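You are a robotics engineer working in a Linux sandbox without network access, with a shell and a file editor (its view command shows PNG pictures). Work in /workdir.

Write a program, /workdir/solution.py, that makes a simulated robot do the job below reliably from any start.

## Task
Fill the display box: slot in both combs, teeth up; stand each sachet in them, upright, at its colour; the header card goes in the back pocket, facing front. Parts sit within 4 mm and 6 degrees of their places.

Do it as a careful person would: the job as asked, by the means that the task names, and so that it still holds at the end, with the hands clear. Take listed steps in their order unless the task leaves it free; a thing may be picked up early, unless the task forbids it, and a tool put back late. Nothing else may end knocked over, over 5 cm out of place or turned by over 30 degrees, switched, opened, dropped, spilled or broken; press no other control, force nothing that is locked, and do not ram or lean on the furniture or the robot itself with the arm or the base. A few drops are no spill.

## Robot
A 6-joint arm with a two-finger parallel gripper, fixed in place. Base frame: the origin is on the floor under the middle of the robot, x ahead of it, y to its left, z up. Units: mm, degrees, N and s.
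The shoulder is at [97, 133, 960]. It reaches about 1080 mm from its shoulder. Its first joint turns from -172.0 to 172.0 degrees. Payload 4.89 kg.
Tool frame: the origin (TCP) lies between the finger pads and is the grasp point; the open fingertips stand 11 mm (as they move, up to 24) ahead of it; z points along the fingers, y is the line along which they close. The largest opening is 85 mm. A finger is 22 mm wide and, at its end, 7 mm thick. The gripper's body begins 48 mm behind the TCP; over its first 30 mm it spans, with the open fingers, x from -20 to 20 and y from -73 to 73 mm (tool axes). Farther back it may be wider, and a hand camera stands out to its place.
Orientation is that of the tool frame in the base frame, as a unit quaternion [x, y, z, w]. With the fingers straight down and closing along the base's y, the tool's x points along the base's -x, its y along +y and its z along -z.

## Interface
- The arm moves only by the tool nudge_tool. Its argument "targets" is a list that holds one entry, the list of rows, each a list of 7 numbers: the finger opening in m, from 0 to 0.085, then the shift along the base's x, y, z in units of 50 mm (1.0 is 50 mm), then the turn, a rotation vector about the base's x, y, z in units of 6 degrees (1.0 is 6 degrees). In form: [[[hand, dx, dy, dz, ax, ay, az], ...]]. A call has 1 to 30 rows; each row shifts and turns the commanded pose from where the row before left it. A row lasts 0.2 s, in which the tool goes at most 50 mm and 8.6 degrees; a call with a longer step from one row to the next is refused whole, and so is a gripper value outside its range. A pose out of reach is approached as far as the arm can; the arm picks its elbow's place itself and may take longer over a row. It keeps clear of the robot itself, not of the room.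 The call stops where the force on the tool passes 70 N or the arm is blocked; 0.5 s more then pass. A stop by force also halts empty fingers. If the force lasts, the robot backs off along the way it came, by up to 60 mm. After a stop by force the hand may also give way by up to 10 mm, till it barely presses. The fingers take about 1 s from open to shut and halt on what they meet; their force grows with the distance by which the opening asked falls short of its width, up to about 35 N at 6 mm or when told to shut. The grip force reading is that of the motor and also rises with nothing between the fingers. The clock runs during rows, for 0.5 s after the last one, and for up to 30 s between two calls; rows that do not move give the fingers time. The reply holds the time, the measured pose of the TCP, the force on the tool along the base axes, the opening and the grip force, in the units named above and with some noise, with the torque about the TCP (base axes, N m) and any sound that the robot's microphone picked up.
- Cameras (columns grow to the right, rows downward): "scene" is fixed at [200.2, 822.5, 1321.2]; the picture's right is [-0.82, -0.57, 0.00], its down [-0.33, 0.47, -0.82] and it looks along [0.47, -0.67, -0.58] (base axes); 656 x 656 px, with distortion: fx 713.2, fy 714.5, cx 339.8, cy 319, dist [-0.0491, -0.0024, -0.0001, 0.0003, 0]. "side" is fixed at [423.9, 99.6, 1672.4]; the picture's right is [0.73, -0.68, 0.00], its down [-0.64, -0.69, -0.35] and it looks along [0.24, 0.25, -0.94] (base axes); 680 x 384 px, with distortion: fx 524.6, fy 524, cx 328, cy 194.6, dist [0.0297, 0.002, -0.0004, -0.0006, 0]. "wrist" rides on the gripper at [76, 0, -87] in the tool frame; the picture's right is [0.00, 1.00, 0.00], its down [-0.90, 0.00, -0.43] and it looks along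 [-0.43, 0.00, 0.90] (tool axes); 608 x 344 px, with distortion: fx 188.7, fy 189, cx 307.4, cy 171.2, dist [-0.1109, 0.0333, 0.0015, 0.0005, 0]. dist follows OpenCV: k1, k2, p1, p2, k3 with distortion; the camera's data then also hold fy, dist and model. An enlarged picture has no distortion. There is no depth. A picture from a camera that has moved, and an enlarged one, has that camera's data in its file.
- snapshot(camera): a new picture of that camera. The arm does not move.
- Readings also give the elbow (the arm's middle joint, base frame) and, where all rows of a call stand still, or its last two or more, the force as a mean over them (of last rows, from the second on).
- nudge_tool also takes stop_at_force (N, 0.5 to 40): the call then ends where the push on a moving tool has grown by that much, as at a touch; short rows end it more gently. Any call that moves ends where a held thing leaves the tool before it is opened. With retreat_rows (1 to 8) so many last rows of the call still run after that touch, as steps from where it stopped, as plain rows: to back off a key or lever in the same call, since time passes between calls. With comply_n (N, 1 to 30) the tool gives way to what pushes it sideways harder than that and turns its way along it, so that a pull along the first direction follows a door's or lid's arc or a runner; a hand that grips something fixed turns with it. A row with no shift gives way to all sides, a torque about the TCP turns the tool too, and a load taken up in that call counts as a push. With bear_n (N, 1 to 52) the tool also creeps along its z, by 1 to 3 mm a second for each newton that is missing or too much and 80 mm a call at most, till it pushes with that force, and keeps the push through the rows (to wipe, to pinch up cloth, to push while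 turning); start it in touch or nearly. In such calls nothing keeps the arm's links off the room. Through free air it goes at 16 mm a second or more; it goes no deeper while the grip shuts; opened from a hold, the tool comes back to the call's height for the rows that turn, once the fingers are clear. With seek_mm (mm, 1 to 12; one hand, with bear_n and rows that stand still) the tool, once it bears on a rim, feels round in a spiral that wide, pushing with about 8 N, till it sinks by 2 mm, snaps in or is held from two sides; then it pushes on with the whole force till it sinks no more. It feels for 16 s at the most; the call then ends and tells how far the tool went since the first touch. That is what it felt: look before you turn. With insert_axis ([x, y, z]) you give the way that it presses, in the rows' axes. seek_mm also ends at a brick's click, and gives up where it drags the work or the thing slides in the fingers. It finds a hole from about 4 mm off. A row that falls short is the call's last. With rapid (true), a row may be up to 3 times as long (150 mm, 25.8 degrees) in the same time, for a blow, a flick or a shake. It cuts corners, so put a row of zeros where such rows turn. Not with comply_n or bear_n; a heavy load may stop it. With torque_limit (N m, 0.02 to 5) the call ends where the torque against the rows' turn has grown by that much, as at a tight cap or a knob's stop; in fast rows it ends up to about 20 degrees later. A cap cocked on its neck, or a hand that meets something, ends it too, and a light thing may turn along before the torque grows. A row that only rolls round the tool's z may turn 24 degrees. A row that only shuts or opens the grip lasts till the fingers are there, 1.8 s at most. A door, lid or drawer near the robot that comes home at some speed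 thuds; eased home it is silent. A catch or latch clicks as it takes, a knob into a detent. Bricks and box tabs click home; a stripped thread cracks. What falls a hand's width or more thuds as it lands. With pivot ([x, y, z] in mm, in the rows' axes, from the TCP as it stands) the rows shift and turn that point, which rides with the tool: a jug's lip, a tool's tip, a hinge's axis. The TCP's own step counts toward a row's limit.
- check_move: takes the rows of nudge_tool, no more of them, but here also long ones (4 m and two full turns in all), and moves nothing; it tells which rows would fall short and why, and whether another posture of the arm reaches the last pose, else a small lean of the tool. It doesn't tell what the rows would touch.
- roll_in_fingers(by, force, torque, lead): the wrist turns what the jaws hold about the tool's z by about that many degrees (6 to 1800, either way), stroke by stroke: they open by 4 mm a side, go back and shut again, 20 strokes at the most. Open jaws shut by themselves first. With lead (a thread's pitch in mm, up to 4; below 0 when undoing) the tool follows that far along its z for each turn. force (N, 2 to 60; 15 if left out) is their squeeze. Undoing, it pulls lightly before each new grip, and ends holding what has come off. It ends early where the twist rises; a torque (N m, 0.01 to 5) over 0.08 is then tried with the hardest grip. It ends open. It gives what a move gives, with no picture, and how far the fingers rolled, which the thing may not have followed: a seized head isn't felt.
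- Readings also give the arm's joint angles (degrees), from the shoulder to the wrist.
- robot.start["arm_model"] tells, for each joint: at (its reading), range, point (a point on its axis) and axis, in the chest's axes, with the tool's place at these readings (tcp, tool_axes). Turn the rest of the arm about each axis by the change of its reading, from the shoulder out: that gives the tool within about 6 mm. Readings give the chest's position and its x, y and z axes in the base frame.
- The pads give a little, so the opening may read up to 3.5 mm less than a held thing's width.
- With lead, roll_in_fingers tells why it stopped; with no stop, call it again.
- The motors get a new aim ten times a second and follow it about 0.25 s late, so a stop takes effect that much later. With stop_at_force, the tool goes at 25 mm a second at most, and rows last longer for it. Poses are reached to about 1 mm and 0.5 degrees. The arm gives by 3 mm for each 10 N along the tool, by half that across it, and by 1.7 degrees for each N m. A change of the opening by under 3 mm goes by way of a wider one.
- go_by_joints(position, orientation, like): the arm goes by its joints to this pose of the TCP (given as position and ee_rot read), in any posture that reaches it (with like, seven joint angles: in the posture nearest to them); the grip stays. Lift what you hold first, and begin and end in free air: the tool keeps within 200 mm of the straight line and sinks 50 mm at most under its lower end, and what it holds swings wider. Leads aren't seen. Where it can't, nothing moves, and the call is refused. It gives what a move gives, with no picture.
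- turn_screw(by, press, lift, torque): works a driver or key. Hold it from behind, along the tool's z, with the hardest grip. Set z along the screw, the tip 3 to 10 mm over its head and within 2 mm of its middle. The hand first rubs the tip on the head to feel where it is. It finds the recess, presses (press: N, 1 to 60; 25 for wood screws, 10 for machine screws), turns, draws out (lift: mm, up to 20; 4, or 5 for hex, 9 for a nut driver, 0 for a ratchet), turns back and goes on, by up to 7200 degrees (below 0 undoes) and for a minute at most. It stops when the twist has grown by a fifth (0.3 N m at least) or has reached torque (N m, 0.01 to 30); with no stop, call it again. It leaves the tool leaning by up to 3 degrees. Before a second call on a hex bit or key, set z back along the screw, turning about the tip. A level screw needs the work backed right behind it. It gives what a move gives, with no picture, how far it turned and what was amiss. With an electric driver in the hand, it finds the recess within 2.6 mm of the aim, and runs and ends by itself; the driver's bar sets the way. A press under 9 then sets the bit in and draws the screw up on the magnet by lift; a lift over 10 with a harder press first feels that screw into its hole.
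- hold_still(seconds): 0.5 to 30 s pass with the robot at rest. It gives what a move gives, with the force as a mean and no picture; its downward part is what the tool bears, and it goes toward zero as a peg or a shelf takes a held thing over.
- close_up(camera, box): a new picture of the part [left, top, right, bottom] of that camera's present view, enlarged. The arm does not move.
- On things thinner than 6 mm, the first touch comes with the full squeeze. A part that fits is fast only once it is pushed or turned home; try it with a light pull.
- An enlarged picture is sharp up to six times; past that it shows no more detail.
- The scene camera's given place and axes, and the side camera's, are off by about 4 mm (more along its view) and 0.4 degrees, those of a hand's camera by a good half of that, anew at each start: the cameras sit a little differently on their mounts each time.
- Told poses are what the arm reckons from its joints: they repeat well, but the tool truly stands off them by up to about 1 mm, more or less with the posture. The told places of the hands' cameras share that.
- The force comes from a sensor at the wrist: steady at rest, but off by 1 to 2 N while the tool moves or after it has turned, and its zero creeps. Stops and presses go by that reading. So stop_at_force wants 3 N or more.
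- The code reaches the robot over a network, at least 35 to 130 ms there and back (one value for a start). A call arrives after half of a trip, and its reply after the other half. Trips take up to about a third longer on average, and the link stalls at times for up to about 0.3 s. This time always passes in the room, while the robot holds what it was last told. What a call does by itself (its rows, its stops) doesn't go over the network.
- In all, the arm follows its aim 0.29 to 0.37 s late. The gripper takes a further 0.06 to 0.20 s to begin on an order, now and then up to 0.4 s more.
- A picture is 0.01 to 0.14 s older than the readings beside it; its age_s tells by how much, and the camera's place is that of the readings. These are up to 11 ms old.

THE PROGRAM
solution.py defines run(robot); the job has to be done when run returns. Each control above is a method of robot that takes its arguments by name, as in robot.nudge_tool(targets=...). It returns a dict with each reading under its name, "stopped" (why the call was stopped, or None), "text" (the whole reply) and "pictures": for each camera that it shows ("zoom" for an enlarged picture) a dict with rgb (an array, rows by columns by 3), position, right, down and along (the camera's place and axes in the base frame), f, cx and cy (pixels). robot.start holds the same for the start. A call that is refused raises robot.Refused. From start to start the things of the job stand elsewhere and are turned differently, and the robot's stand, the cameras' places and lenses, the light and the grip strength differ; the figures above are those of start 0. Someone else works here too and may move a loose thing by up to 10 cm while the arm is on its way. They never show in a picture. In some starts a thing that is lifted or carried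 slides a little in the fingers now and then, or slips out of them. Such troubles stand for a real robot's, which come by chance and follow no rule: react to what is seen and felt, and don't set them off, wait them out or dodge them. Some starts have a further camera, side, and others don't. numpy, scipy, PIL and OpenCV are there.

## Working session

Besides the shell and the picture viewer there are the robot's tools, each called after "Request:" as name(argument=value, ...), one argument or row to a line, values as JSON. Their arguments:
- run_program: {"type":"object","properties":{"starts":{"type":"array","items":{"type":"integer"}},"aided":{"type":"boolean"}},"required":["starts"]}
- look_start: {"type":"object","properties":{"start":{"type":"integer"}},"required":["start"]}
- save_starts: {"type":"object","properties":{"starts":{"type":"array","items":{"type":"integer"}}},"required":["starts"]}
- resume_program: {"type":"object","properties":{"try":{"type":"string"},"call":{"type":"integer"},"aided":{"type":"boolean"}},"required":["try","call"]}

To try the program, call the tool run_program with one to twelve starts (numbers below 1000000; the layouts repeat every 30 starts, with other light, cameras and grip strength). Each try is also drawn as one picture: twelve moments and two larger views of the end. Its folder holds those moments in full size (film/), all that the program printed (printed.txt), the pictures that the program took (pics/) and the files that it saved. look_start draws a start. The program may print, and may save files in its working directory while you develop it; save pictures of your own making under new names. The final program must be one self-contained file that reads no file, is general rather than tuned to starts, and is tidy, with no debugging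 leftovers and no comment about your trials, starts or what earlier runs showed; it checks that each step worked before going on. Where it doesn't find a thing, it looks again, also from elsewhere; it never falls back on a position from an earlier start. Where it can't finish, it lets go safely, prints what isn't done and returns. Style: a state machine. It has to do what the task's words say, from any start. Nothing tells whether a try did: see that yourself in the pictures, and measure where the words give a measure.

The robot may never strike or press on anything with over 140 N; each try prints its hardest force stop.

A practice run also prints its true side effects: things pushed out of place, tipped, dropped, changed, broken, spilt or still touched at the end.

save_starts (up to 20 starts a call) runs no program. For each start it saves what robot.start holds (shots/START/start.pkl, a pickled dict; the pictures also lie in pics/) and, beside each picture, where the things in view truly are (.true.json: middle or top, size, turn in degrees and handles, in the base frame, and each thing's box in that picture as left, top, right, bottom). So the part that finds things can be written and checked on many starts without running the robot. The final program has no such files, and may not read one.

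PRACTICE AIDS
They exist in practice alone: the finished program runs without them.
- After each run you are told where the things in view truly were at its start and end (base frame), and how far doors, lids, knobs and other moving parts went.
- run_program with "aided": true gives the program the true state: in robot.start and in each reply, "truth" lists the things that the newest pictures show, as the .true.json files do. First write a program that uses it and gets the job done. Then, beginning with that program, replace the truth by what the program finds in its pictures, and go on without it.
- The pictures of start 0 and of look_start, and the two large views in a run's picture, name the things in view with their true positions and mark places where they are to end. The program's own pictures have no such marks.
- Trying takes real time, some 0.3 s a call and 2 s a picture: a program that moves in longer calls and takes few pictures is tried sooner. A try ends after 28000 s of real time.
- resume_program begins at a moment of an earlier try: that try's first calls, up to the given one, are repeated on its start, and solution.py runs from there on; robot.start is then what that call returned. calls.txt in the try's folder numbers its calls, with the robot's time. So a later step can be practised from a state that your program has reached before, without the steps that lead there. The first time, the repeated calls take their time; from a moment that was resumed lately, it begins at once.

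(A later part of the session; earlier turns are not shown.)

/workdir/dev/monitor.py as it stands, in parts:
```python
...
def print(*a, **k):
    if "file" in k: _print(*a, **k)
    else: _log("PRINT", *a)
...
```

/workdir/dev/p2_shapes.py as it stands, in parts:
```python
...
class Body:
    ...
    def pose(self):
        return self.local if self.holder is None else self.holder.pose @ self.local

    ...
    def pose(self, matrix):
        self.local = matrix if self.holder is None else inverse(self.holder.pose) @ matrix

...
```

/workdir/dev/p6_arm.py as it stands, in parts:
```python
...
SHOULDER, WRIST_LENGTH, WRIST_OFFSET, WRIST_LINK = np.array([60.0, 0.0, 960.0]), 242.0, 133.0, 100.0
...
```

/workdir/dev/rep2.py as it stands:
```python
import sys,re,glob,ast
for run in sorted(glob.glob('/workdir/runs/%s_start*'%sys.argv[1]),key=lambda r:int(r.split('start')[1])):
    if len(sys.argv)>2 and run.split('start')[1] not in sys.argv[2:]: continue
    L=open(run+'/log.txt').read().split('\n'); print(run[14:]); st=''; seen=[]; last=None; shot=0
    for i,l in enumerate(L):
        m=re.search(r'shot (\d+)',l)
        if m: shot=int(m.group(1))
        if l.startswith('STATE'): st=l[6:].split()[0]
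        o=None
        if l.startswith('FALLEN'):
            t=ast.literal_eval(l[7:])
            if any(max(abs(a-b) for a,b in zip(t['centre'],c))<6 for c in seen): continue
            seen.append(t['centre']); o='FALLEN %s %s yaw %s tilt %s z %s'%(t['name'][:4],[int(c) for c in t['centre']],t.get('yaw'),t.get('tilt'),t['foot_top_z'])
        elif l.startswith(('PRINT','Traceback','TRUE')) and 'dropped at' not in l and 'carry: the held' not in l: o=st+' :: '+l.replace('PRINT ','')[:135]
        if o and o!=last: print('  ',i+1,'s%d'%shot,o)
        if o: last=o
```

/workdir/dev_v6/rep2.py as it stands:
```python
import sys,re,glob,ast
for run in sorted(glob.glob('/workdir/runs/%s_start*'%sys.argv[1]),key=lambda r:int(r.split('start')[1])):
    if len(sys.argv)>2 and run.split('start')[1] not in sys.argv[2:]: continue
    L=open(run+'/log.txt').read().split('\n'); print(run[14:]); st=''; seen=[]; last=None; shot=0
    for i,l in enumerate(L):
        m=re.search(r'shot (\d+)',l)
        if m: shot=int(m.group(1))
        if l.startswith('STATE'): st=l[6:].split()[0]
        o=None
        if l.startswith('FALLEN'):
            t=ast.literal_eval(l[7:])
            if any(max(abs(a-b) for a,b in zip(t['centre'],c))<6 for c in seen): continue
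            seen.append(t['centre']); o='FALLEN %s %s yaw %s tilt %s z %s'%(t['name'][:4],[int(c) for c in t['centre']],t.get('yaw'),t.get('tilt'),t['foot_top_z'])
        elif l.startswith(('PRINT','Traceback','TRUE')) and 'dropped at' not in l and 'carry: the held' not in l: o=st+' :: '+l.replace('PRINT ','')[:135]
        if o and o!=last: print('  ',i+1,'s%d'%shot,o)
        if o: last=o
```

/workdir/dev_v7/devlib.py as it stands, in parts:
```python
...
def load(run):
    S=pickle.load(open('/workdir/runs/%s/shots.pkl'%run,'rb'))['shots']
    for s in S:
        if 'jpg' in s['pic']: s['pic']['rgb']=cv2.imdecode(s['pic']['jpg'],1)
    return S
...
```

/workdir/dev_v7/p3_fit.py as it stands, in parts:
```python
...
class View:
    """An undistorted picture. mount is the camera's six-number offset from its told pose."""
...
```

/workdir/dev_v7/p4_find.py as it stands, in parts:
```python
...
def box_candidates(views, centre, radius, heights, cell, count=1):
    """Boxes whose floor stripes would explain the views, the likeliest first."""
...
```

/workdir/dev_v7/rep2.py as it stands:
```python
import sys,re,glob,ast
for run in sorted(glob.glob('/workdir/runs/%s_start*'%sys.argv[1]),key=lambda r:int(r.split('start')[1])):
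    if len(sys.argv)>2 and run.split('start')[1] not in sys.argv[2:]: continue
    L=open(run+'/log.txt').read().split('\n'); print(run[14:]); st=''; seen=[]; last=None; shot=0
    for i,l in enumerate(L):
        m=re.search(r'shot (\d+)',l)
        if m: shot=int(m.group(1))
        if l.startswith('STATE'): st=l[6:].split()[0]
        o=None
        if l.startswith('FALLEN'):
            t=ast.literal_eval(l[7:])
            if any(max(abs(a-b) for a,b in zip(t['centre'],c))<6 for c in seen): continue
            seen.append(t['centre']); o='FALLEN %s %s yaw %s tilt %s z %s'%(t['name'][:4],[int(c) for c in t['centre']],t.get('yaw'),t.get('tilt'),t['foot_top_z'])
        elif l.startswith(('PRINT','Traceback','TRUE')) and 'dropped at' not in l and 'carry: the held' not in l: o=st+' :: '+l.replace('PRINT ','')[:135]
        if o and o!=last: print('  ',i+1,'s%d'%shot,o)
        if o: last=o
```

```bash
cd /workdir; cat runs/031_start198/printed.txt | tail -12; tail -14 runs/031_start193/log.txt | cut -c1-160; python3 dev/rep2.py 031 185 191 31 34 40 44 51 56 59 | cut -c1-150
```

```text
STATE find_box | None cpu 11
PRINT find_box: there is no free way for the hand
STATE recover | None cpu 11
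STATE find_box | None cpu 11
PRINT find_box: there is no free way for the hand
STATE recover | None cpu 11
STATE find_box | None cpu 11
PRINT find_box: there is no free way for the hand
STATE recover | None cpu 11
STATE find_box | None cpu 11
PRINT find_box: there is no free way for the hand
STATE give_up | None cpu 12
STATE report | None cpu 12
PRINT Not done: the box was not found.
031_start31
   432 s44 lift :: carry: dropped
   583 s60 FALLEN hibi [613, 399, 770] yaw 43.0 tilt 55 z [745.0, 795.0]
   584 s60 lift :: carry: dropped
   635 s67 seek :: found 0.52 [620.2 390.8 763.7] yaw 43 tilt 53 lean 53 z [737. 790.] err [ -0.2 -10.9  -6.3] yaw -0.3 tilt 55/53.3 cpu 16
   659 s71 seek :: found 0.94 [613.7 398.1 770.4] yaw 42 tilt 54 lean 54 z [744. 797.] err [-0.1 -1.1  0.4] yaw -0.6 tilt 55/54.3 cpu 12
   661 s71 retrieve :: rescue None cpu 5
   662 s71 retrieve :: the fingers have no room at the fallen red sachet
   743 s82 seek :: found 1.04 [613.7 398.  770.5] yaw 43 tilt 54 lean 54 z [745. 797.] err [-0.2 -1.2  0.5] yaw -0.5 tilt 55/54.3 cpu 10
   745 s82 retrieve :: rescue None cpu 3
   746 s82 retrieve :: the fingers have no room at the fallen red sachet
   751 s83 drag :: drag None
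   779 s86 approach :: approach: the header card is not where it was
   888 s106 insert :: the header card caught on the way in
   937 s111 report :: Not done: red sachet in slot 8, red sachet in slot 9
   952 s113 report :: TRUE BAD [43.1  1.4] ['red sachet in slot 8 [ 1.2 21.7  0. ] 0/0', 'red sachet in slot 9 [ 1.2 43.1  0. ] 0/0']
031_start34
   397 s42 lift :: carry: dropped
   800 s86 report :: The display box is filled.
   815 s88 report :: TRUE ok [2.2 3. ] []
031_start40
   430 s44 FALLEN cham [416, 524, 770] yaw 64.0 tilt 55 z [745.0, 795.0]
   431 s44 lift :: carry: dropped
   472 s51 seek :: found 0.93 [415.4 522.6 770.3] yaw 64 tilt 54 lean 54 z [744. 797.] err [1.5 0.1 0.3] yaw -0.0 tilt 55/53.8 cpu 11
   474 s51 retrieve :: rescue None cpu 5
   475 s51 retrieve :: the fingers have no room at the fallen yellow sachet
   646 s70 seek :: found 1.03 [416.3 522.7 771. ] yaw 63 tilt 53 lean 53 z [744. 798.] err [ 1.5 -0.1  1. ] yaw 0.4 tilt 55/53.3 cpu 10
   648 s70 retrieve :: rescue None cpu 6
   649 s70 retrieve :: the fingers have no room at the fallen yellow sachet
   654 s71 drag :: drag (array([416.3, 522.7, 795. ]), array([-60. , 103.9,   0. ]))
   699 s78 seek :: found 0.88 [386.  575.6 770.6] yaw 63 tilt 55 lean 55 z [745. 796.] err [ 1.7 -0.2  0.6] yaw 0.2 tilt 55/54.6 cpu 10
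   701 s78 retrieve :: rescue None cpu 5
   702 s78 retrieve :: the fingers have no room at the fallen yellow sachet
   726 s80 approach :: approach: the red sachet is not where it was
   853 s114 seek :: found 1.06 [386.4 575.8 770.4] yaw 63 tilt 55 lean 55 z [745. 796.] err [ 1.4 -0.   0.4] yaw 0.1 tilt 55/54.7 cpu 8
   855 s114 retrieve :: rescue open 22 at [ 0.  0. 78.] tilt 55/0 slot [773.4 226.9] cpu 4
   859 s114 retrieve :: retrieve: the fingers met something at the yellow sachet
   897 s121 seek :: found 1.02 [384.5 576.7 770.3] yaw 63 tilt 55 lean 55 z [745. 796.] err [1.4 0.2 0.3] yaw 0.3 tilt 55/54.9 cpu 9
   899 s121 retrieve :: rescue open 22 at [ 0.  0. 78.] tilt 55/0 slot [773.4 226.9] cpu 5
   903 s121 retrieve :: retrieve: the fingers met something at the yellow sachet
   941 s128 seek :: found 1.05 [382.1 578.3 770.2] yaw 63 tilt 55 lean 55 z [745. 796.] err [1.5 0.8 0.2] yaw 0.3 tilt 55/54.9 cpu 10
   943 s128 retrieve :: rescue open 22 at [ 0.  0. 78.] tilt 55/0 slot [773.4 226.9] cpu 6
   947 s128 retrieve :: retrieve: the fingers met something at the yellow sachet
   985 s135 seek :: found 1.04 [380.8 578.9 770.2] yaw 64 tilt 55 lean 55 z [745. 796.] err [1.1 0.3 0.2] yaw 0.6 tilt 55/55.0 cpu 9
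   987 s135 retrieve :: rescue open 22 at [ 0.  0. 78.] tilt 55/0 slot [773.4 226.9] cpu 4
   991 s135 retrieve :: retrieve: the fingers met something at the yellow sachet
   1029 s142 seek :: found 1.06 [379.6 579.8 770.4] yaw 64 tilt 55 lean 55 z [745. 796.] err [1.2 0.2 0.4] yaw -0.3 tilt 55/54.9 cpu 8
   1031 s142 retrieve :: rescue open 22 at [ 0.  0. 78.] tilt 55/0 slot [773.4 226.9] cpu 5
   1035 s142 retrieve :: retrieve: the fingers met something at the yellow sachet
   1073 s149 seek :: found 1.00 [376.4 582.1 770. ] yaw 64 tilt 55 lean 55 z [744. 796.] err [ 0.6  0.7 -0. ] yaw -0.2 tilt 55/55.0 cpu 10
   1075 s149 retrieve :: rescue open 22 at [ 0.  0. 78.] tilt 55/0 slot [773.4 226.9] cpu 7
   1079 s149 retrieve :: retrieve: the fingers met something at the yellow sachet
   1117 s156 seek :: found 1.03 [372.4 584.6 770.3] yaw 64 tilt 55 lean 55 z [745. 796.] err [1.5 0.  0.3] yaw 0.2 tilt 55/54.7 cpu 8
   1191 s164 report :: Not done: yellow sachet in slot 6, red sachet in slot 9
   1206 s166 report :: TRUE BAD [21.3  1. ] ['yellow sachet in slot 6 [ 0.5 20.7  0. ] 0/-1', 'red sachet in slot 9 [ 0.5 21.3  0. ] 0/-1']
031_start44
   351 s38 lift :: carry: dropped
   596 s63 FALLEN hibi [457, 490, 751] yaw 59.0 tilt 90 z [748.0, 753.0]
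   597 s63 lift :: carry: dropped
   638 s70 seek :: found 0.90 [457.7 489.  752. ] yaw 59 tilt 89 lean 89 z [748. 756.] err [-0.5 -1.1  1. ] yaw 0.3 tilt 90/89.0 cpu 11
   640 s70 retrieve :: rescue open 85 at [ -2.7 -18.3  40. ] tilt 34/55 slot [467.3 488.9] cpu 1
   707 s77 seek :: found 0.91 [467.8 489.7 782.5] yaw 157 tilt 90 lean 1 z [725. 840.] err [-0.9 -0.   1.5] yaw 7.7 tilt 90/0.6 cpu 11
   709 s77 retrieve :: rescue open 22 at [56.1  0.  55.6] tilt 45/45 slot [520.8 457. ] cpu 1
   916 s100 report :: The display box is filled.
   931 s102 report :: TRUE ok [1.6 0. ] []
031_start51
   388 s40 FALLEN cham [601, 544, 770] yaw 30.0 tilt 55 z [745.0, 795.0]
   389 s40 lift :: carry: dropped
   440 s47 seek :: found 0.84 [599.9 545.1 772.2] yaw 30 tilt 54 lean 54 z [746. 799.] err [-0.4  1.5  2.2] yaw 0.0 tilt 55/53.9 cpu 12
   442 s47 retrieve :: rescue None cpu 3
   443 s47 retrieve :: the fingers have no room at the fallen yellow sachet
   659 s70 seek :: found 0.93 [600.  544.8 772.3] yaw 30 tilt 54 lean 54 z [746. 799.] err [-0.5  1.1  2.3] yaw 0.0 tilt 55/54.0 cpu 9
   661 s70 retrieve :: rescue None cpu 5
   662 s70 retrieve :: the fingers have no room at the fallen yellow sachet
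   667 s71 drag :: drag (array([600. , 544.8, 796.3]), array([-60. , 103.9,   0. ]))
   713 s78 seek :: found 0.89 [563.8 607.5 771.9] yaw 30 tilt 55 lean 55 z [746. 798.] err [0.  0.5 1.9] yaw 0.2 tilt 55/54.8 cpu 11
   715 s78 retrieve :: rescue None cpu 4
   716 s78 retrieve :: the fingers have no room at the fallen yellow sachet
   740 s80 approach :: approach: the red sachet is not where it was
   871 s114 seek :: found 1.05 [564.  607.3 772.3] yaw 30 tilt 55 lean 55 z [746. 798.] err [0.1 0.3 2.3] yaw -0.0 tilt 55/54.5 cpu 8
   873 s114 retrieve :: rescue open 22 at [ 0.  0. 78.] tilt 55/0 slot [649.2 464. ] cpu 3
   877 s114 retrieve :: retrieve: the fingers met something at the yellow sachet
   915 s121 seek :: found 1.04 [561.2 611.9 772.3] yaw 30 tilt 55 lean 55 z [746. 798.] err [-0.8  0.3  2.3] yaw 0.4 tilt 55/54.6 cpu 9
   917 s121 retrieve :: rescue open 22 at [ 0.  0. 78.] tilt 55/0 slot [649.2 464. ] cpu 4
   921 s121 retrieve :: retrieve: the fingers met something at the yellow sachet
   959 s128 seek :: found 1.05 [559.7 615.6 772.2] yaw 31 tilt 55 lean 55 z [746. 798.] err [-0.5 -0.1  2.2] yaw 0.6 tilt 55/54.6 cpu 8
   961 s128 retrieve :: rescue open 22 at [ 0.  0. 78.] tilt 55/0 slot [649.2 464. ] cpu 3
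   965 s128 retrieve :: retrieve: the fingers met something at the yellow sachet
   1003 s135 seek :: found 1.04 [556.8 621.8 772.4] yaw 31 tilt 55 lean 55 z [746. 798.] err [-0.2 -0.1  2.4] yaw -0.0 tilt 55/54.6 cpu 9
   1005 s135 retrieve :: rescue open 22 at [ 0.  0. 78.] tilt 55/0 slot [649.2 464. ] cpu 4
   1009 s135 retrieve :: retrieve: the fingers met something at the yellow sachet
   1012 s135 recover :: recover: stopped in row 3: the held thing left the tool; the commanded pose is now the measured one
   1050 s142 seek :: found 0.94 [552.6 629.6 772.3] yaw 32 tilt 54 lean 54 z [746. 798.] err [-0.5 -0.2  2.3] yaw 0.5 tilt 55/54.4 cpu 9
   1052 s142 retrieve :: rescue open 22 at [ 0.  0. 78.] tilt 54/0 slot [649.2 464. ] cpu 3
   1056 s142 retrieve :: retrieve: the fingers met something at the yellow sachet
   1094 s149 seek :: found 1.07 [550.9 633.3 772.4] yaw 32 tilt 55 lean 55 z [746. 798.] err [0.1 0.3 2.4] yaw 0.8 tilt 55/54.6 cpu 10
   1096 s149 retrieve :: rescue open 22 at [ 0.  0. 78.] tilt 55/0 slot [649.2 464. ] cpu 3
   1100 s149 retrieve :: retrieve: the fingers met something at the yellow sachet
   1138 s156 seek :: found 1.03 [548.  638.8 772.3] yaw 32 tilt 55 lean 55 z [747. 798.] err [-0.1 -0.1  2.3] yaw 0.2 tilt 55/54.8 cpu 8
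   1215 s164 report :: Not done: yellow sachet in slot 6, red sachet in slot 9
   1230 s166 report :: TRUE BAD [21.1  4. ] ['yellow sachet in slot 6 [ 0.5 19.2  0. ] 4/0', 'red sachet in slot 9 [-0.1 21.1  0. ] 0/0']
031_start56
   396 s42 lift :: carry: dropped
   596 s63 FALLEN hibi [528, 524, 751] yaw 32.0 tilt 90 z [748.0, 753.0]
   597 s63 lift :: carry: dropped
   638 s70 seek :: found 0.96 [529.2 523.3 751.9] yaw 32 tilt 89 lean 89 z [748. 756.] err [ 0.7 -1.2  0.9] yaw -0.4 tilt 90/88.8 cpu 11
   640 s70 retrieve :: rescue open 85 at [  2.7 -18.3  40. ] tilt 36/55 slot [531.  515.5] cpu 1
   697 s77 seek :: found 1.06 [530.3 516.1 782.8] yaw 115 tilt 90 lean 0 z [725. 840.] err [1.3 0.8 1.8] yaw -6.6 tilt 90/0.3 cpu 10
   699 s77 retrieve :: rescue open 22 at [ 1.4 -0.  78.6] tilt 45/45 slot [912.3 174.7] cpu 2
   917 s101 report :: The display box is filled.
   932 s103 report :: TRUE ok [1.6 0. ] []
031_start59
   407 s43 lift :: carry: dropped
   559 s59 FALLEN hibi [510, 468, 788] yaw 61.0 tilt 0 z [748.0, 828.0]
   560 s59 lift :: carry: dropped
   676 s72 FALLEN hibi [493, 475, 754] yaw 62.0 tilt 85 z [747.0, 760.0]
   677 s72 FALLEN hibi [547, 448, 759] yaw 61.0 tilt 76 z [746.0, 771.0]
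   678 s72 lift :: carry: dropped
   721 s79 seek :: found 0.88 [547.5 446.2 760.4] yaw 62 tilt 77 lean 77 z [748. 773.] err [1.4 1.3 1.4] yaw 0.6 tilt 76/76.6 cpu 13
   723 s79 retrieve :: rescue None cpu 2
   724 s79 retrieve :: the fingers have no room at the fallen red sachet
   754 s81 grasp :: grasp: the red sachet is not between the fingers
   893 s115 seek :: found 0.88 [547.8 446.2 759.5] yaw 61 tilt 75 lean 75 z [745. 774.] err [1.2 1.6 0.5] yaw 0.4 tilt 76/74.5 cpu 9
   895 s115 retrieve :: rescue open 85 at [37.3 -4.4 41.6] tilt 36/55 slot [429.8 508. ] cpu 3
   899 s115 retrieve :: retrieve: the fingers met something at the red sachet
   937 s122 seek :: found 0.85 [548.7 448.7 760.2] yaw 62 tilt 76 lean 76 z [747. 773.] err [0.8 1.2 1.2] yaw 0.7 tilt 76/76.2 cpu 8
   939 s122 retrieve :: rescue open 85 at [ 37.3 -11.2  42. ] tilt 36/55 slot [429.8 508. ] cpu 2
   943 s122 retrieve :: retrieve: the fingers met something at the red sachet
   993 s129 seek :: found 0.85 [549.6 450.1 760.1] yaw 62 tilt 76 lean 76 z [747. 773.] err [1.3 1.5 1.1] yaw 0.5 tilt 76/76.1 cpu 12
   995 s129 retrieve :: rescue open 85 at [ 37.3 -11.2  42. ] tilt 36/55 slot [429.8 508. ] cpu 2
   999 s129 retrieve :: retrieve: the fingers met something at the red sachet
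   1037 s136 seek :: found 0.85 [551.  452.  760.6] yaw 61 tilt 77 lean 77 z [748. 773.] err [1.8 0.9 1.6] yaw 0.1 tilt 76/76.7 cpu 9
   1039 s136 retrieve :: rescue open 85 at [ 40.  -11.4  42. ] tilt 46/45 slot [403.7 522.5] cpu 2
   1043 s136 retrieve :: retrieve: the fingers met something at the red sachet
   1093 s143 seek :: found 0.84 [552.  454.2 760.7] yaw 61 tilt 77 lean 77 z [748. 773.] err [1.6 0.9 1.7] yaw 0.4 tilt 76/76.9 cpu 15
   1095 s143 retrieve :: rescue open 85 at [ 40.  -11.4  42. ] tilt 46/45 slot [403.7 522.5] cpu 1
   1099 s143 retrieve :: retrieve: the fingers met something at the red sachet
   1149 s150 seek :: found 0.85 [553.1 456.6 760.5] yaw 62 tilt 77 lean 77 z [748. 773.] err [1.2 0.7 1.5] yaw 0.7 tilt 76/77.0 cpu 14
   1151 s150 retrieve :: rescue open 85 at [ 40.  -11.4  42. ] tilt 46/45 slot [403.7 522.5] cpu 1
   1155 s150 retrieve :: retrieve: the fingers met something at the red sachet
   1205 s157 seek :: found 0.82 [554.  458.9 761.2] yaw 62 tilt 78 lean 78 z [749. 773.] err [1.8 1.  2.2] yaw 0.7 tilt 76/77.5 cpu 12
   1207 s157 retrieve :: rescue None cpu 1
   1208 s157 retrieve :: the fingers have no room at the fallen red sachet
   1213 s158 drag :: drag (array([554. , 458.9, 785.2]), array([-40. , -69.3,   0. ]))
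   1260 s165 seek :: found 0.93 [479.1 461.6 756.3] yaw 47 tilt 83 lean 83 z [747. 766.] err [-0.3 -1.8  0.3] yaw -0.1 tilt 83/82.5 cpu 12
   1262 s165 retrieve :: rescue open 85 at [-20.   11.4  42. ] tilt 47/45 slot [486.4 476.2] cpu 2
   1266 s165 retrieve :: retrieve: the fingers met something at the red sachet
   1304 s172 seek :: found 1.05 [480.6 461.2 755.9] yaw 47 tilt 84 lean 83 z [747. 765.] err [-0.9 -1.6  0.9] yaw 0.4 tilt 84/83.4 cpu 8
   1378 s180 report :: Not done: red sachet in slot 8, red sachet in slot 9
   1393 s182 report :: TRUE BAD [42.6  1.4] ['red sachet in slot 8 [ 0.1 21.2  0. ] 0/0', 'red sachet in slot 9 [ 0.1 42.6  0. ] 0/0']
031_start185
   720 s73 report :: The display box is filled.
   735 s75 report :: TRUE ok [3.2 5. ] []
031_start191
   680 s69 report :: The display box is filled.
   695 s71 report :: TRUE ok [2.2 5. ] []
```

```bash
cd /workdir; python3 dev/rep2.py 031 37 | cut -c1-150 | head -42; grep -h "final.*sachet" runs/031_start185/log.txt runs/031_start191/log.txt | cut -c9-80
```

```text
031_start37
   408 s43 FALLEN cham [416, 527, 737] yaw 48.0 tilt 114 z [718.0, 755.0]
   409 s43 lift :: carry: dropped
   450 s50 seek :: found 0.96 [416.6 526.4 737.5] yaw 48 tilt 113 lean 67 z [719. 756.] err [-0.  -0.9  0.5] yaw -0.5 tilt 114/66.6 cpu 12
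   452 s50 retrieve :: rescue None cpu 1
   453 s50 retrieve :: the fingers have no room at the fallen yellow sachet
   616 s63 FALLEN hibi [495, 460, 788] yaw 50.0 tilt 0 z [748.0, 828.0]
   617 s63 lift :: carry: dropped
   713 s76 check :: the red sachet in slot 9 does not sit right
   773 s85 seek :: found 0.53 [791.4 312.1 746.4] yaw 53 tilt 30 lean 19 z [689. 804.] err [ 17.8 -19.7 -29.6] yaw 9.5 tilt 1/18.7 cpu 16
   807 s89 seek :: found 0.68 [794.6 315.1 740.8] yaw 53 tilt 32 lean 21 z [684. 798.] err [ 22.  -20.5 -35.2] yaw 9.8 tilt 1/21.3 cpu 14
   809 s89 retrieve :: rescue open 22 at [ 2.6  0.  89.7] tilt 23/15 slot [841.1 108.3] cpu 8
   819 s89 put_back :: put_back: stopped in row 7: the held thing left the tool; the commanded pose is now the measured one
   882 s97 seek :: found 0.47 [825.7 241.5 784. ] yaw 57 tilt 74 lean 66 z [754. 814.] err [ 3.7  9.9 -7. ] yaw 2.1 tilt 14/66.4 cpu 13
   916 s101 seek :: found 0.56 [828.4 242.4 779.2] yaw 59 tilt 68 lean 60 z [743. 816.] err [  6.2   8.  -11.8] yaw 3.7 tilt 14/60.0 cpu 14
   1030 s127 approach :: approach: the red sachet is not where it was
   1420 s216 grasp :: grasp: the fingers met something at the red sachet
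   1564 s251 seek :: found 1.07 [416.1 526.8 736.8] yaw 48 tilt 113 lean 67 z [719. 755.] err [-0.8 -0.9  0.8] yaw -0.5 tilt 113/67.5 cpu 10
   1566 s251 retrieve :: rescue None cpu 1
   1567 s251 retrieve :: the fingers have no room at the fallen yellow sachet
   1572 s252 drag :: drag (array([416.1, 526.8, 760.8]), array([-30.,  52.,   0.]))
   1629 s260 seek :: found 0.97 [415.9 527.2 736.8] yaw 48 tilt 112 lean 68 z [719. 755.] err [0.7 0.5 0.8] yaw -0.4 tilt 113/67.6 cpu 10
   1631 s260 retrieve :: rescue None cpu 1
   1632 s260 retrieve :: the fingers have no room at the fallen yellow sachet
   1637 s261 drag :: drag (array([415.9, 527.2, 760.8]), array([-30.,  52.,   0.]))
   1694 s269 seek :: found 0.97 [415.6 527.3 736.6] yaw 48 tilt 112 lean 68 z [719. 754.] err [0.8 0.2 0.6] yaw -0.4 tilt 112/67.8 cpu 11
   1696 s269 retrieve :: rescue None cpu 1
   1697 s269 retrieve :: the fingers have no room at the fallen yellow sachet
   1702 s270 drag :: drag (array([415.6, 527.3, 760.6]), array([-30.,  52.,   0.]))
   1759 s278 seek :: found 0.96 [415.4 527.6 736.5] yaw 48 tilt 112 lean 68 z [719. 754.] err [-0.8 -1.2  0.5] yaw -0.5 tilt 112/68.0 cpu 10
   1761 s278 retrieve :: rescue None cpu 1
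   1762 s278 retrieve :: the fingers have no room at the fallen yellow sachet
   1767 s279 drag :: drag (array([415.4, 527.6, 760.5]), array([-30.,  52.,   0.]))
   1824 s287 seek :: found 0.97 [415.5 527.8 736.4] yaw 48 tilt 112 lean 68 z [719. 754.] err [-0.5 -1.2  0.4] yaw 0.5 tilt 112/68.1 cpu 10
   1826 s287 retrieve :: rescue None cpu 1
   1827 s287 retrieve :: the fingers have no room at the fallen yellow sachet
   1832 s288 drag :: drag (array([415.5, 527.8, 760.4]), array([-30.,  52.,   0.]))
   1889 s296 seek :: found 0.96 [415.1 528.2 736.4] yaw 47 tilt 112 lean 68 z [719. 754.] err [0.5 0.6 0.4] yaw 0.5 tilt 112/68.3 cpu 11
   1891 s296 retrieve :: rescue None cpu 1
   1892 s296 retrieve :: the fingers have no room at the fallen yellow sachet
   1897 s297 drag :: drag (array([415.1, 528.2, 760.4]), array([-30.,  52.,   0.]))
   1954 s305 seek :: found 0.96 [414.9 528.5 736.2] yaw 47 tilt 112 lean 68 z [719. 754.] err [-0.4 -0.3  0.2] yaw 0.5 tilt 112/68.3 cpu 11
green sachet in slot 1 [1.2 0.7 0. ] tilt 0 yaw 0.0
green sachet in slot 3 [0.5 0.3 0. ] tilt 0 yaw 0.0
yellow sachet in slot 5 [ 1.2 -0.   0. ] tilt 0 yaw 0.0
red sachet in slot 7 [ 0.5 -3.2  0. ] tilt 4 yaw 0.0
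red sachet in slot 9 [ 1.2 -0.7  0. ] tilt 0 yaw 0.0
green sachet in slot 2 [ 1.2 -2.   0. ] tilt 5 yaw 0.0
yellow sachet in slot 4 [-0.2 -0.2  0. ] tilt 0 yaw 0.0
yellow sachet in slot 6 [-0.2  0.2  0. ] tilt 0 yaw 0.0
red sachet in slot 8 [-0.2 -0.9  0. ] tilt 0 yaw 0.0
green sachet in slot 1 [-0.1 -0.6  0. ] tilt 0 yaw 0.0
green sachet in slot 3 [-0.2 -1.6  0. ] tilt 5 yaw 0.0
yellow sachet in slot 5 [0.5 0.8 0. ] tilt 0 yaw 0.0
red sachet in slot 7 [1.1 0.4 0. ] tilt 0 yaw 0.0
red sachet in slot 9 [0.3 0.1 0. ] tilt 0 yaw 0.0
green sachet in slot 2 [-0.1  0.3  0. ] tilt 0 yaw 0.0
yellow sachet in slot 4 [-0.2  0.7  0. ] tilt 0 yaw 0.0
yellow sachet in slot 6 [0.4 0.3 0. ] tilt 0 yaw 0.0
red sachet in slot 8 [-0.4 -0.   0. ] tilt 0 yaw 0.0
```

Request:
save_starts(
  starts=[198,193],
)

```text
shots/198: start.pkl, pics/000_scene.true.json, pics/000_wrist.true.json, pics/000_side.true.json
shots/193: start.pkl, pics/000_scene.true.json, pics/000_wrist.true.json, pics/000_side.true.json
```

```bash
cd /workdir; cat > dev/t54.py <<'E'
from devlib import *
for s in sys.argv[1:]:
    st=pickle.load(open(f'/workdir/shots/{s}/start.pkl','rb'))
    fixed=[View(p) for n,p in st['pictures'].items() if n!='wrist']
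    print(s,list(st['pictures']),[b.pose[:3,3].round() for b in box_candidates(fixed,SHOULDER+400*X,750,[720.],8.0,2)[:3]],st['position'])
E
python3 dev/t54.py 198 193 18 13; sed -n '690,740p' runs/031_start37/log.txt | cut -c1-200
```

```text
198 ['scene', 'wrist', 'side'] [array([804., 480., 720.])] [365.8, 256.1, 1017.7]
193 ['scene', 'wrist', 'side'] [array([916., 384., 720.])] [434.6, -38.3, 1009.9]
18 ['scene', 'wrist', 'side'] [array([796., 488., 720.])] [315.6, 494.9, 1005.2]
13 ['scene', 'wrist', 'side'] [array([916., 384., 720.])] [219.3, 384.1, 1032.6]
    #273 t459 n8 d[ -0.1   0.1 -23. ] -> [779.5, 293.7, 820.7] F[0.0, 0.1, 0.3] T[-0.02, 0.02, 0.0] w5.2 q7 -31 stopped in row 8: the force on the tool changed by as much as was asked; the commanded p
STATE release red sachet | red sachet in slot 9 cpu 40
    #274 t460 n1 d[ 2.  -2.1 -0.1] -> [781.0, 292.1, 820.9] F[-0.5, 0.4, 0.0] T[-0.03, -0.03, -0.05] w5.2 q7 -32 
      miss [ 0.   0.8 -0.2] [-0.02, -0.18, -0.11]
    #275 t461 n3 d[0. 0. 0.] -> [781.0, 292.1, 820.8] F[-0.4, -0.1, 0.0] T[0.0, -0.06, -0.03] w8.1 q7 -32 
    #276 t463 n4 d[ 1.2 -1.3 50. ] -> [782.9, 290.8, 871.0] F[-0.4, 0.1, 0.0] T[0.0, -0.04, -0.03] w8.1 q7 -32 
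      miss [-0.5 -0.  -0.3] [-0.05, 0.22, -0.06]
STATE check red sachet | red sachet in slot 9 cpu 40
    #277 t464 n4 d[ 27.5 -29.3   1.7] -> [810.1, 261.0, 872.3] F[-0.1, -0.3, -0.4] T[0.04, 0.0, 0.0] w8.1 q7 -34 
      miss [ 0.2 -0.1  0.2] [0.08, -0.21, 0.43]
    #278 shot 74 f 365
  fit display box v1 agree 0.72 colour 1.00 moved [-0.1 -0.1  0.   0.   0.  -0. ] err [ 0.3 -0.1  0.7] yaw 0.3 tilt 0/0.0
  fit red sachet v1 agree 0.29 colour 0.63 moved [-4.2  1.   0.2  5.2  0.  -3.6] err [-10.8  -1.5  -9.8] yaw -5.3 tilt 17/5.2
    #279 t468 n16 d[-38.   39.9  43.7] -> [772.7, 302.1, 916.0] F[-0.4, -0.7, -5.3] T[0.03, 0.06, -0.05] w8.1 q7 60 
      miss [0.4 1.1 0.2] [0.06, -0.15, 0.12]
    #280 shot 75 f 606
  fit display box v1 agree 0.92 colour 1.00 moved [ 1.  -0.1 -0.  -0.  -0.   0. ] err [ 1.2 -0.2  0.6] yaw 0.4 tilt 0/0.0
  fit red sachet v1 agree 0.30 colour 0.58 moved [ 4.   5.1 -0.1  0.9  0.   4.3] err [ -2.2   5.5 -10. ] yaw 2.7 tilt 17/0.9
    #281 t475 n28 d[ 14.2 -15.6   0. ] -> [785.5, 285.9, 915.9] F[0.4, 0.6, 3.2] T[-0.04, -0.03, 0.0] w8.1 q7 -122 
      miss [-0.8  0.6  0.2] [0.01, -0.26, 0.14]
    #282 shot 76 f 606
  fit display box v1 agree 0.92 colour 0.60 moved [-1.   0.   0.  -0.  -0.  -0.1] err [ 0.2 -0.2  0.7] yaw 0.3 tilt 0/0.0
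  fit red sachet v1 agree 0.20 colour 0.73 moved [ 4.1  5.9 -0.4 -0.9 -0.   1.1] err [ -2.5   8.5 -10.2] yaw -0.6 tilt 17/0.9
PRINT the red sachet in slot 9 does not sit right
STATE seek red sachet | red sachet in slot 9 cpu 41
    #283 t476 n1 d[-0.7  0.1  4.1] -> [785.5, 285.8, 920.0] F[0.0, -0.3, 2.7] T[0.09, -0.09, 0.02] w8.1 q7 -122 
      miss [0.1 0.1 0.2] [0.0, -0.0, 0.15]
    #284 t481 n17 d[-40.7  93.5  80. ] -> [744.6, 379.4, 1000.4] F[0.4, -0.1, -0.4] T[0.01, 0.05, -0.01] w85.2 q7 -24 
      miss [ 0.1  0.2 -0.2] [0.23, 0.34, 0.13]
    #285 shot 77 f 209
  fit display box v1 agree 0.45 colour 0.91 moved [ 0.3 -0.4  0.  -0.   0.   0. ] err [ 0.5 -0.6  0.7] yaw 0.3 tilt 0/0.0
  fit display box v1 agree 0.45 colour 0.91 moved [ 0.3 -0.4  0.  -0.   0.   0. ] err [ 0.5 -0.6  0.7] yaw 0.3 tilt 0/0.0
  fit display box v1 agree 0.66 colour 0.50 moved [-13.1  -4.   -0.   -0.    0.   -0. ] err [-34.3  -0.5   0.7] yaw 0.3 tilt 0/0.0
    #286 t483 n6 d[-93.7  55.2 -40.1] -> [651.5, 435.0, 960.2] F[-0.6, -0.4, 0.4] T[0.05, -0.06, 0.01] w85.2 q7 -17 
      miss [-0.6  0.1 -0. ] [-0.08, 0.21, 0.1]
    #287 shot 78 f 451
    #288 t485 n5 d[  95.9 -102.     0. ] -> [747.4, 332.5, 959.9] F[-0.4, 0.5, -0.6] T[-0.06, -0.05, -0.02] w85.2 q7 -28 
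      miss [-0.1 -0.3  0.3] [-0.23, 0.28, 0.1]
    #289 shot 79 f 452
  fit red sachet v2 agree 0.76 colour 0.97 moved [ 0.2 11.3 -0.3  2.3 -0.  -0.1] err [ 0.1  1.  -0.1] yaw 0.2 tilt 0/2.3
    #290 t489 n16 d[  0.9  -6.8 -43.9] -> [748.5, 326.6, 916.0] F[-0.2, -0.2, -4.9] T[-0.03, 0.14, -0.04] w85.2 q7 62 
      miss [0.3 0.9 0.2] [0.15, 0.06, 0.06]
    #291 shot 80 f 603
  fit display box v1 agree 0.26 colour 0.50 moved [ 3.5  0.4  0.  -0.  -0.  -0. ] err [-30.8  -0.1   0.7] yaw 0.3 tilt 0/0.0
  fit red sachet v1 agree 0.63 colour 1.00 moved [ 0.6  6.9 -0.6 -1.   0.  -0.1] err [ 0.4 -1.2 -0.5] yaw 0.2 tilt 0/1.0
    #292 t496 n28 d[ 13.6 -14.8   0. ] -> [761.5, 310.5, 916.1] F[0.3, 0.7, 3.4] T[-0.07, -0.04, 0.0] w85.2 q7 -119 
      miss [0.4 0.7 0.1] [-0.15, -0.06, 0.06]
    #293 shot 81 f 603
  fit display box v1 agree 0.41 colour 1.00 moved [-0.9  0.2  0.  -0.  -0.   0. ] err [-35.1  -0.3   0.7] yaw 0.3 tilt 0/0.0
  fit red sachet v1 agree 0.50 colour 1.00 moved [-0.4  8.4  0.8 -0.3 -0.  -0.7] err [-0.6 -0.2  1. ] yaw -0.4 tilt 0/0.3
    #294 t500 n15 d[-86.5  77.8  24. ] -> [674.4, 389.4, 939.9] F[0.2, -0.4, -0.2] T[0.07, 0.01, -0.02] w85.2 q7 -21 
```

```bash
cd /workdir; cp -r dev dev_v8 2>/dev/null; ls dev | head -100; wc -l dev/p[0-9]_*; ls runs | tail -20
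```

```text
aided1.py
base.py
build.py
bundle.py
cal0.pkl
cases.py
devlib.py
e1.py
e2.py
e3.py
e4.py
e5.py
e6.py
e7.py
explore2.py
explore3.py
finals.py
fits.py
geo.py
m1.py
m2.py
monitor.py
p1_geometry.py
p2_shapes.py
p3_fit.py
p4_find.py
p5_fallen.py
p6_arm.py
p7_plan.py
p8_rescue.py
p9_job.py
probe.py
reach.py
reach2.py
rep.py
rep2.py
show.py
slides.py
sub.py
t1.py
t10.py
t11.py
t12.py
t13.py
t14.py
t15.py
t16.py
t17.py
t18.py
t19.py
t2.py
t20.py
t21.py
t22.py
t23.py
t24.py
t25.py
t26.py
t27.py
t28.py
t29.py
t3.py
t30.py
t31.py
t32.py
t33.py
t34.py
t35.py
t36.py
t37.py
t38.py
t39.py
t4.py
t40.py
t41.py
t42.py
t43.py
t44.py
t45.py
t46.py
t47.py
t48.py
t49.py
t5.py
t50.py
t51.py
t52.py
t53.py
t54.py
t6.py
t7.py
t8.py
t9.py
tile.py
x_card.py
x_drop.py
x_flat.py
x_lean.py
x_lift.py
x_lift2.py
   68 dev/p1_geometry.py
  203 dev/p2_shapes.py
  213 dev/p3_fit.py
  198 dev/p4_find.py
   79 dev/p5_fallen.py
  172 dev/p6_arm.py
  149 dev/p7_plan.py
  110 dev/p8_rescue.py
  607 dev/p9_job.py
 1799 total
030_start31
030_start34
030_start37
030_start40
030_start44
030_start48
030_start51
030_start56
031_start185
031_start191
031_start193
031_start198
031_start31
031_start34
031_start37
031_start40
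031_start44
031_start51
031_start56
031_start59
```

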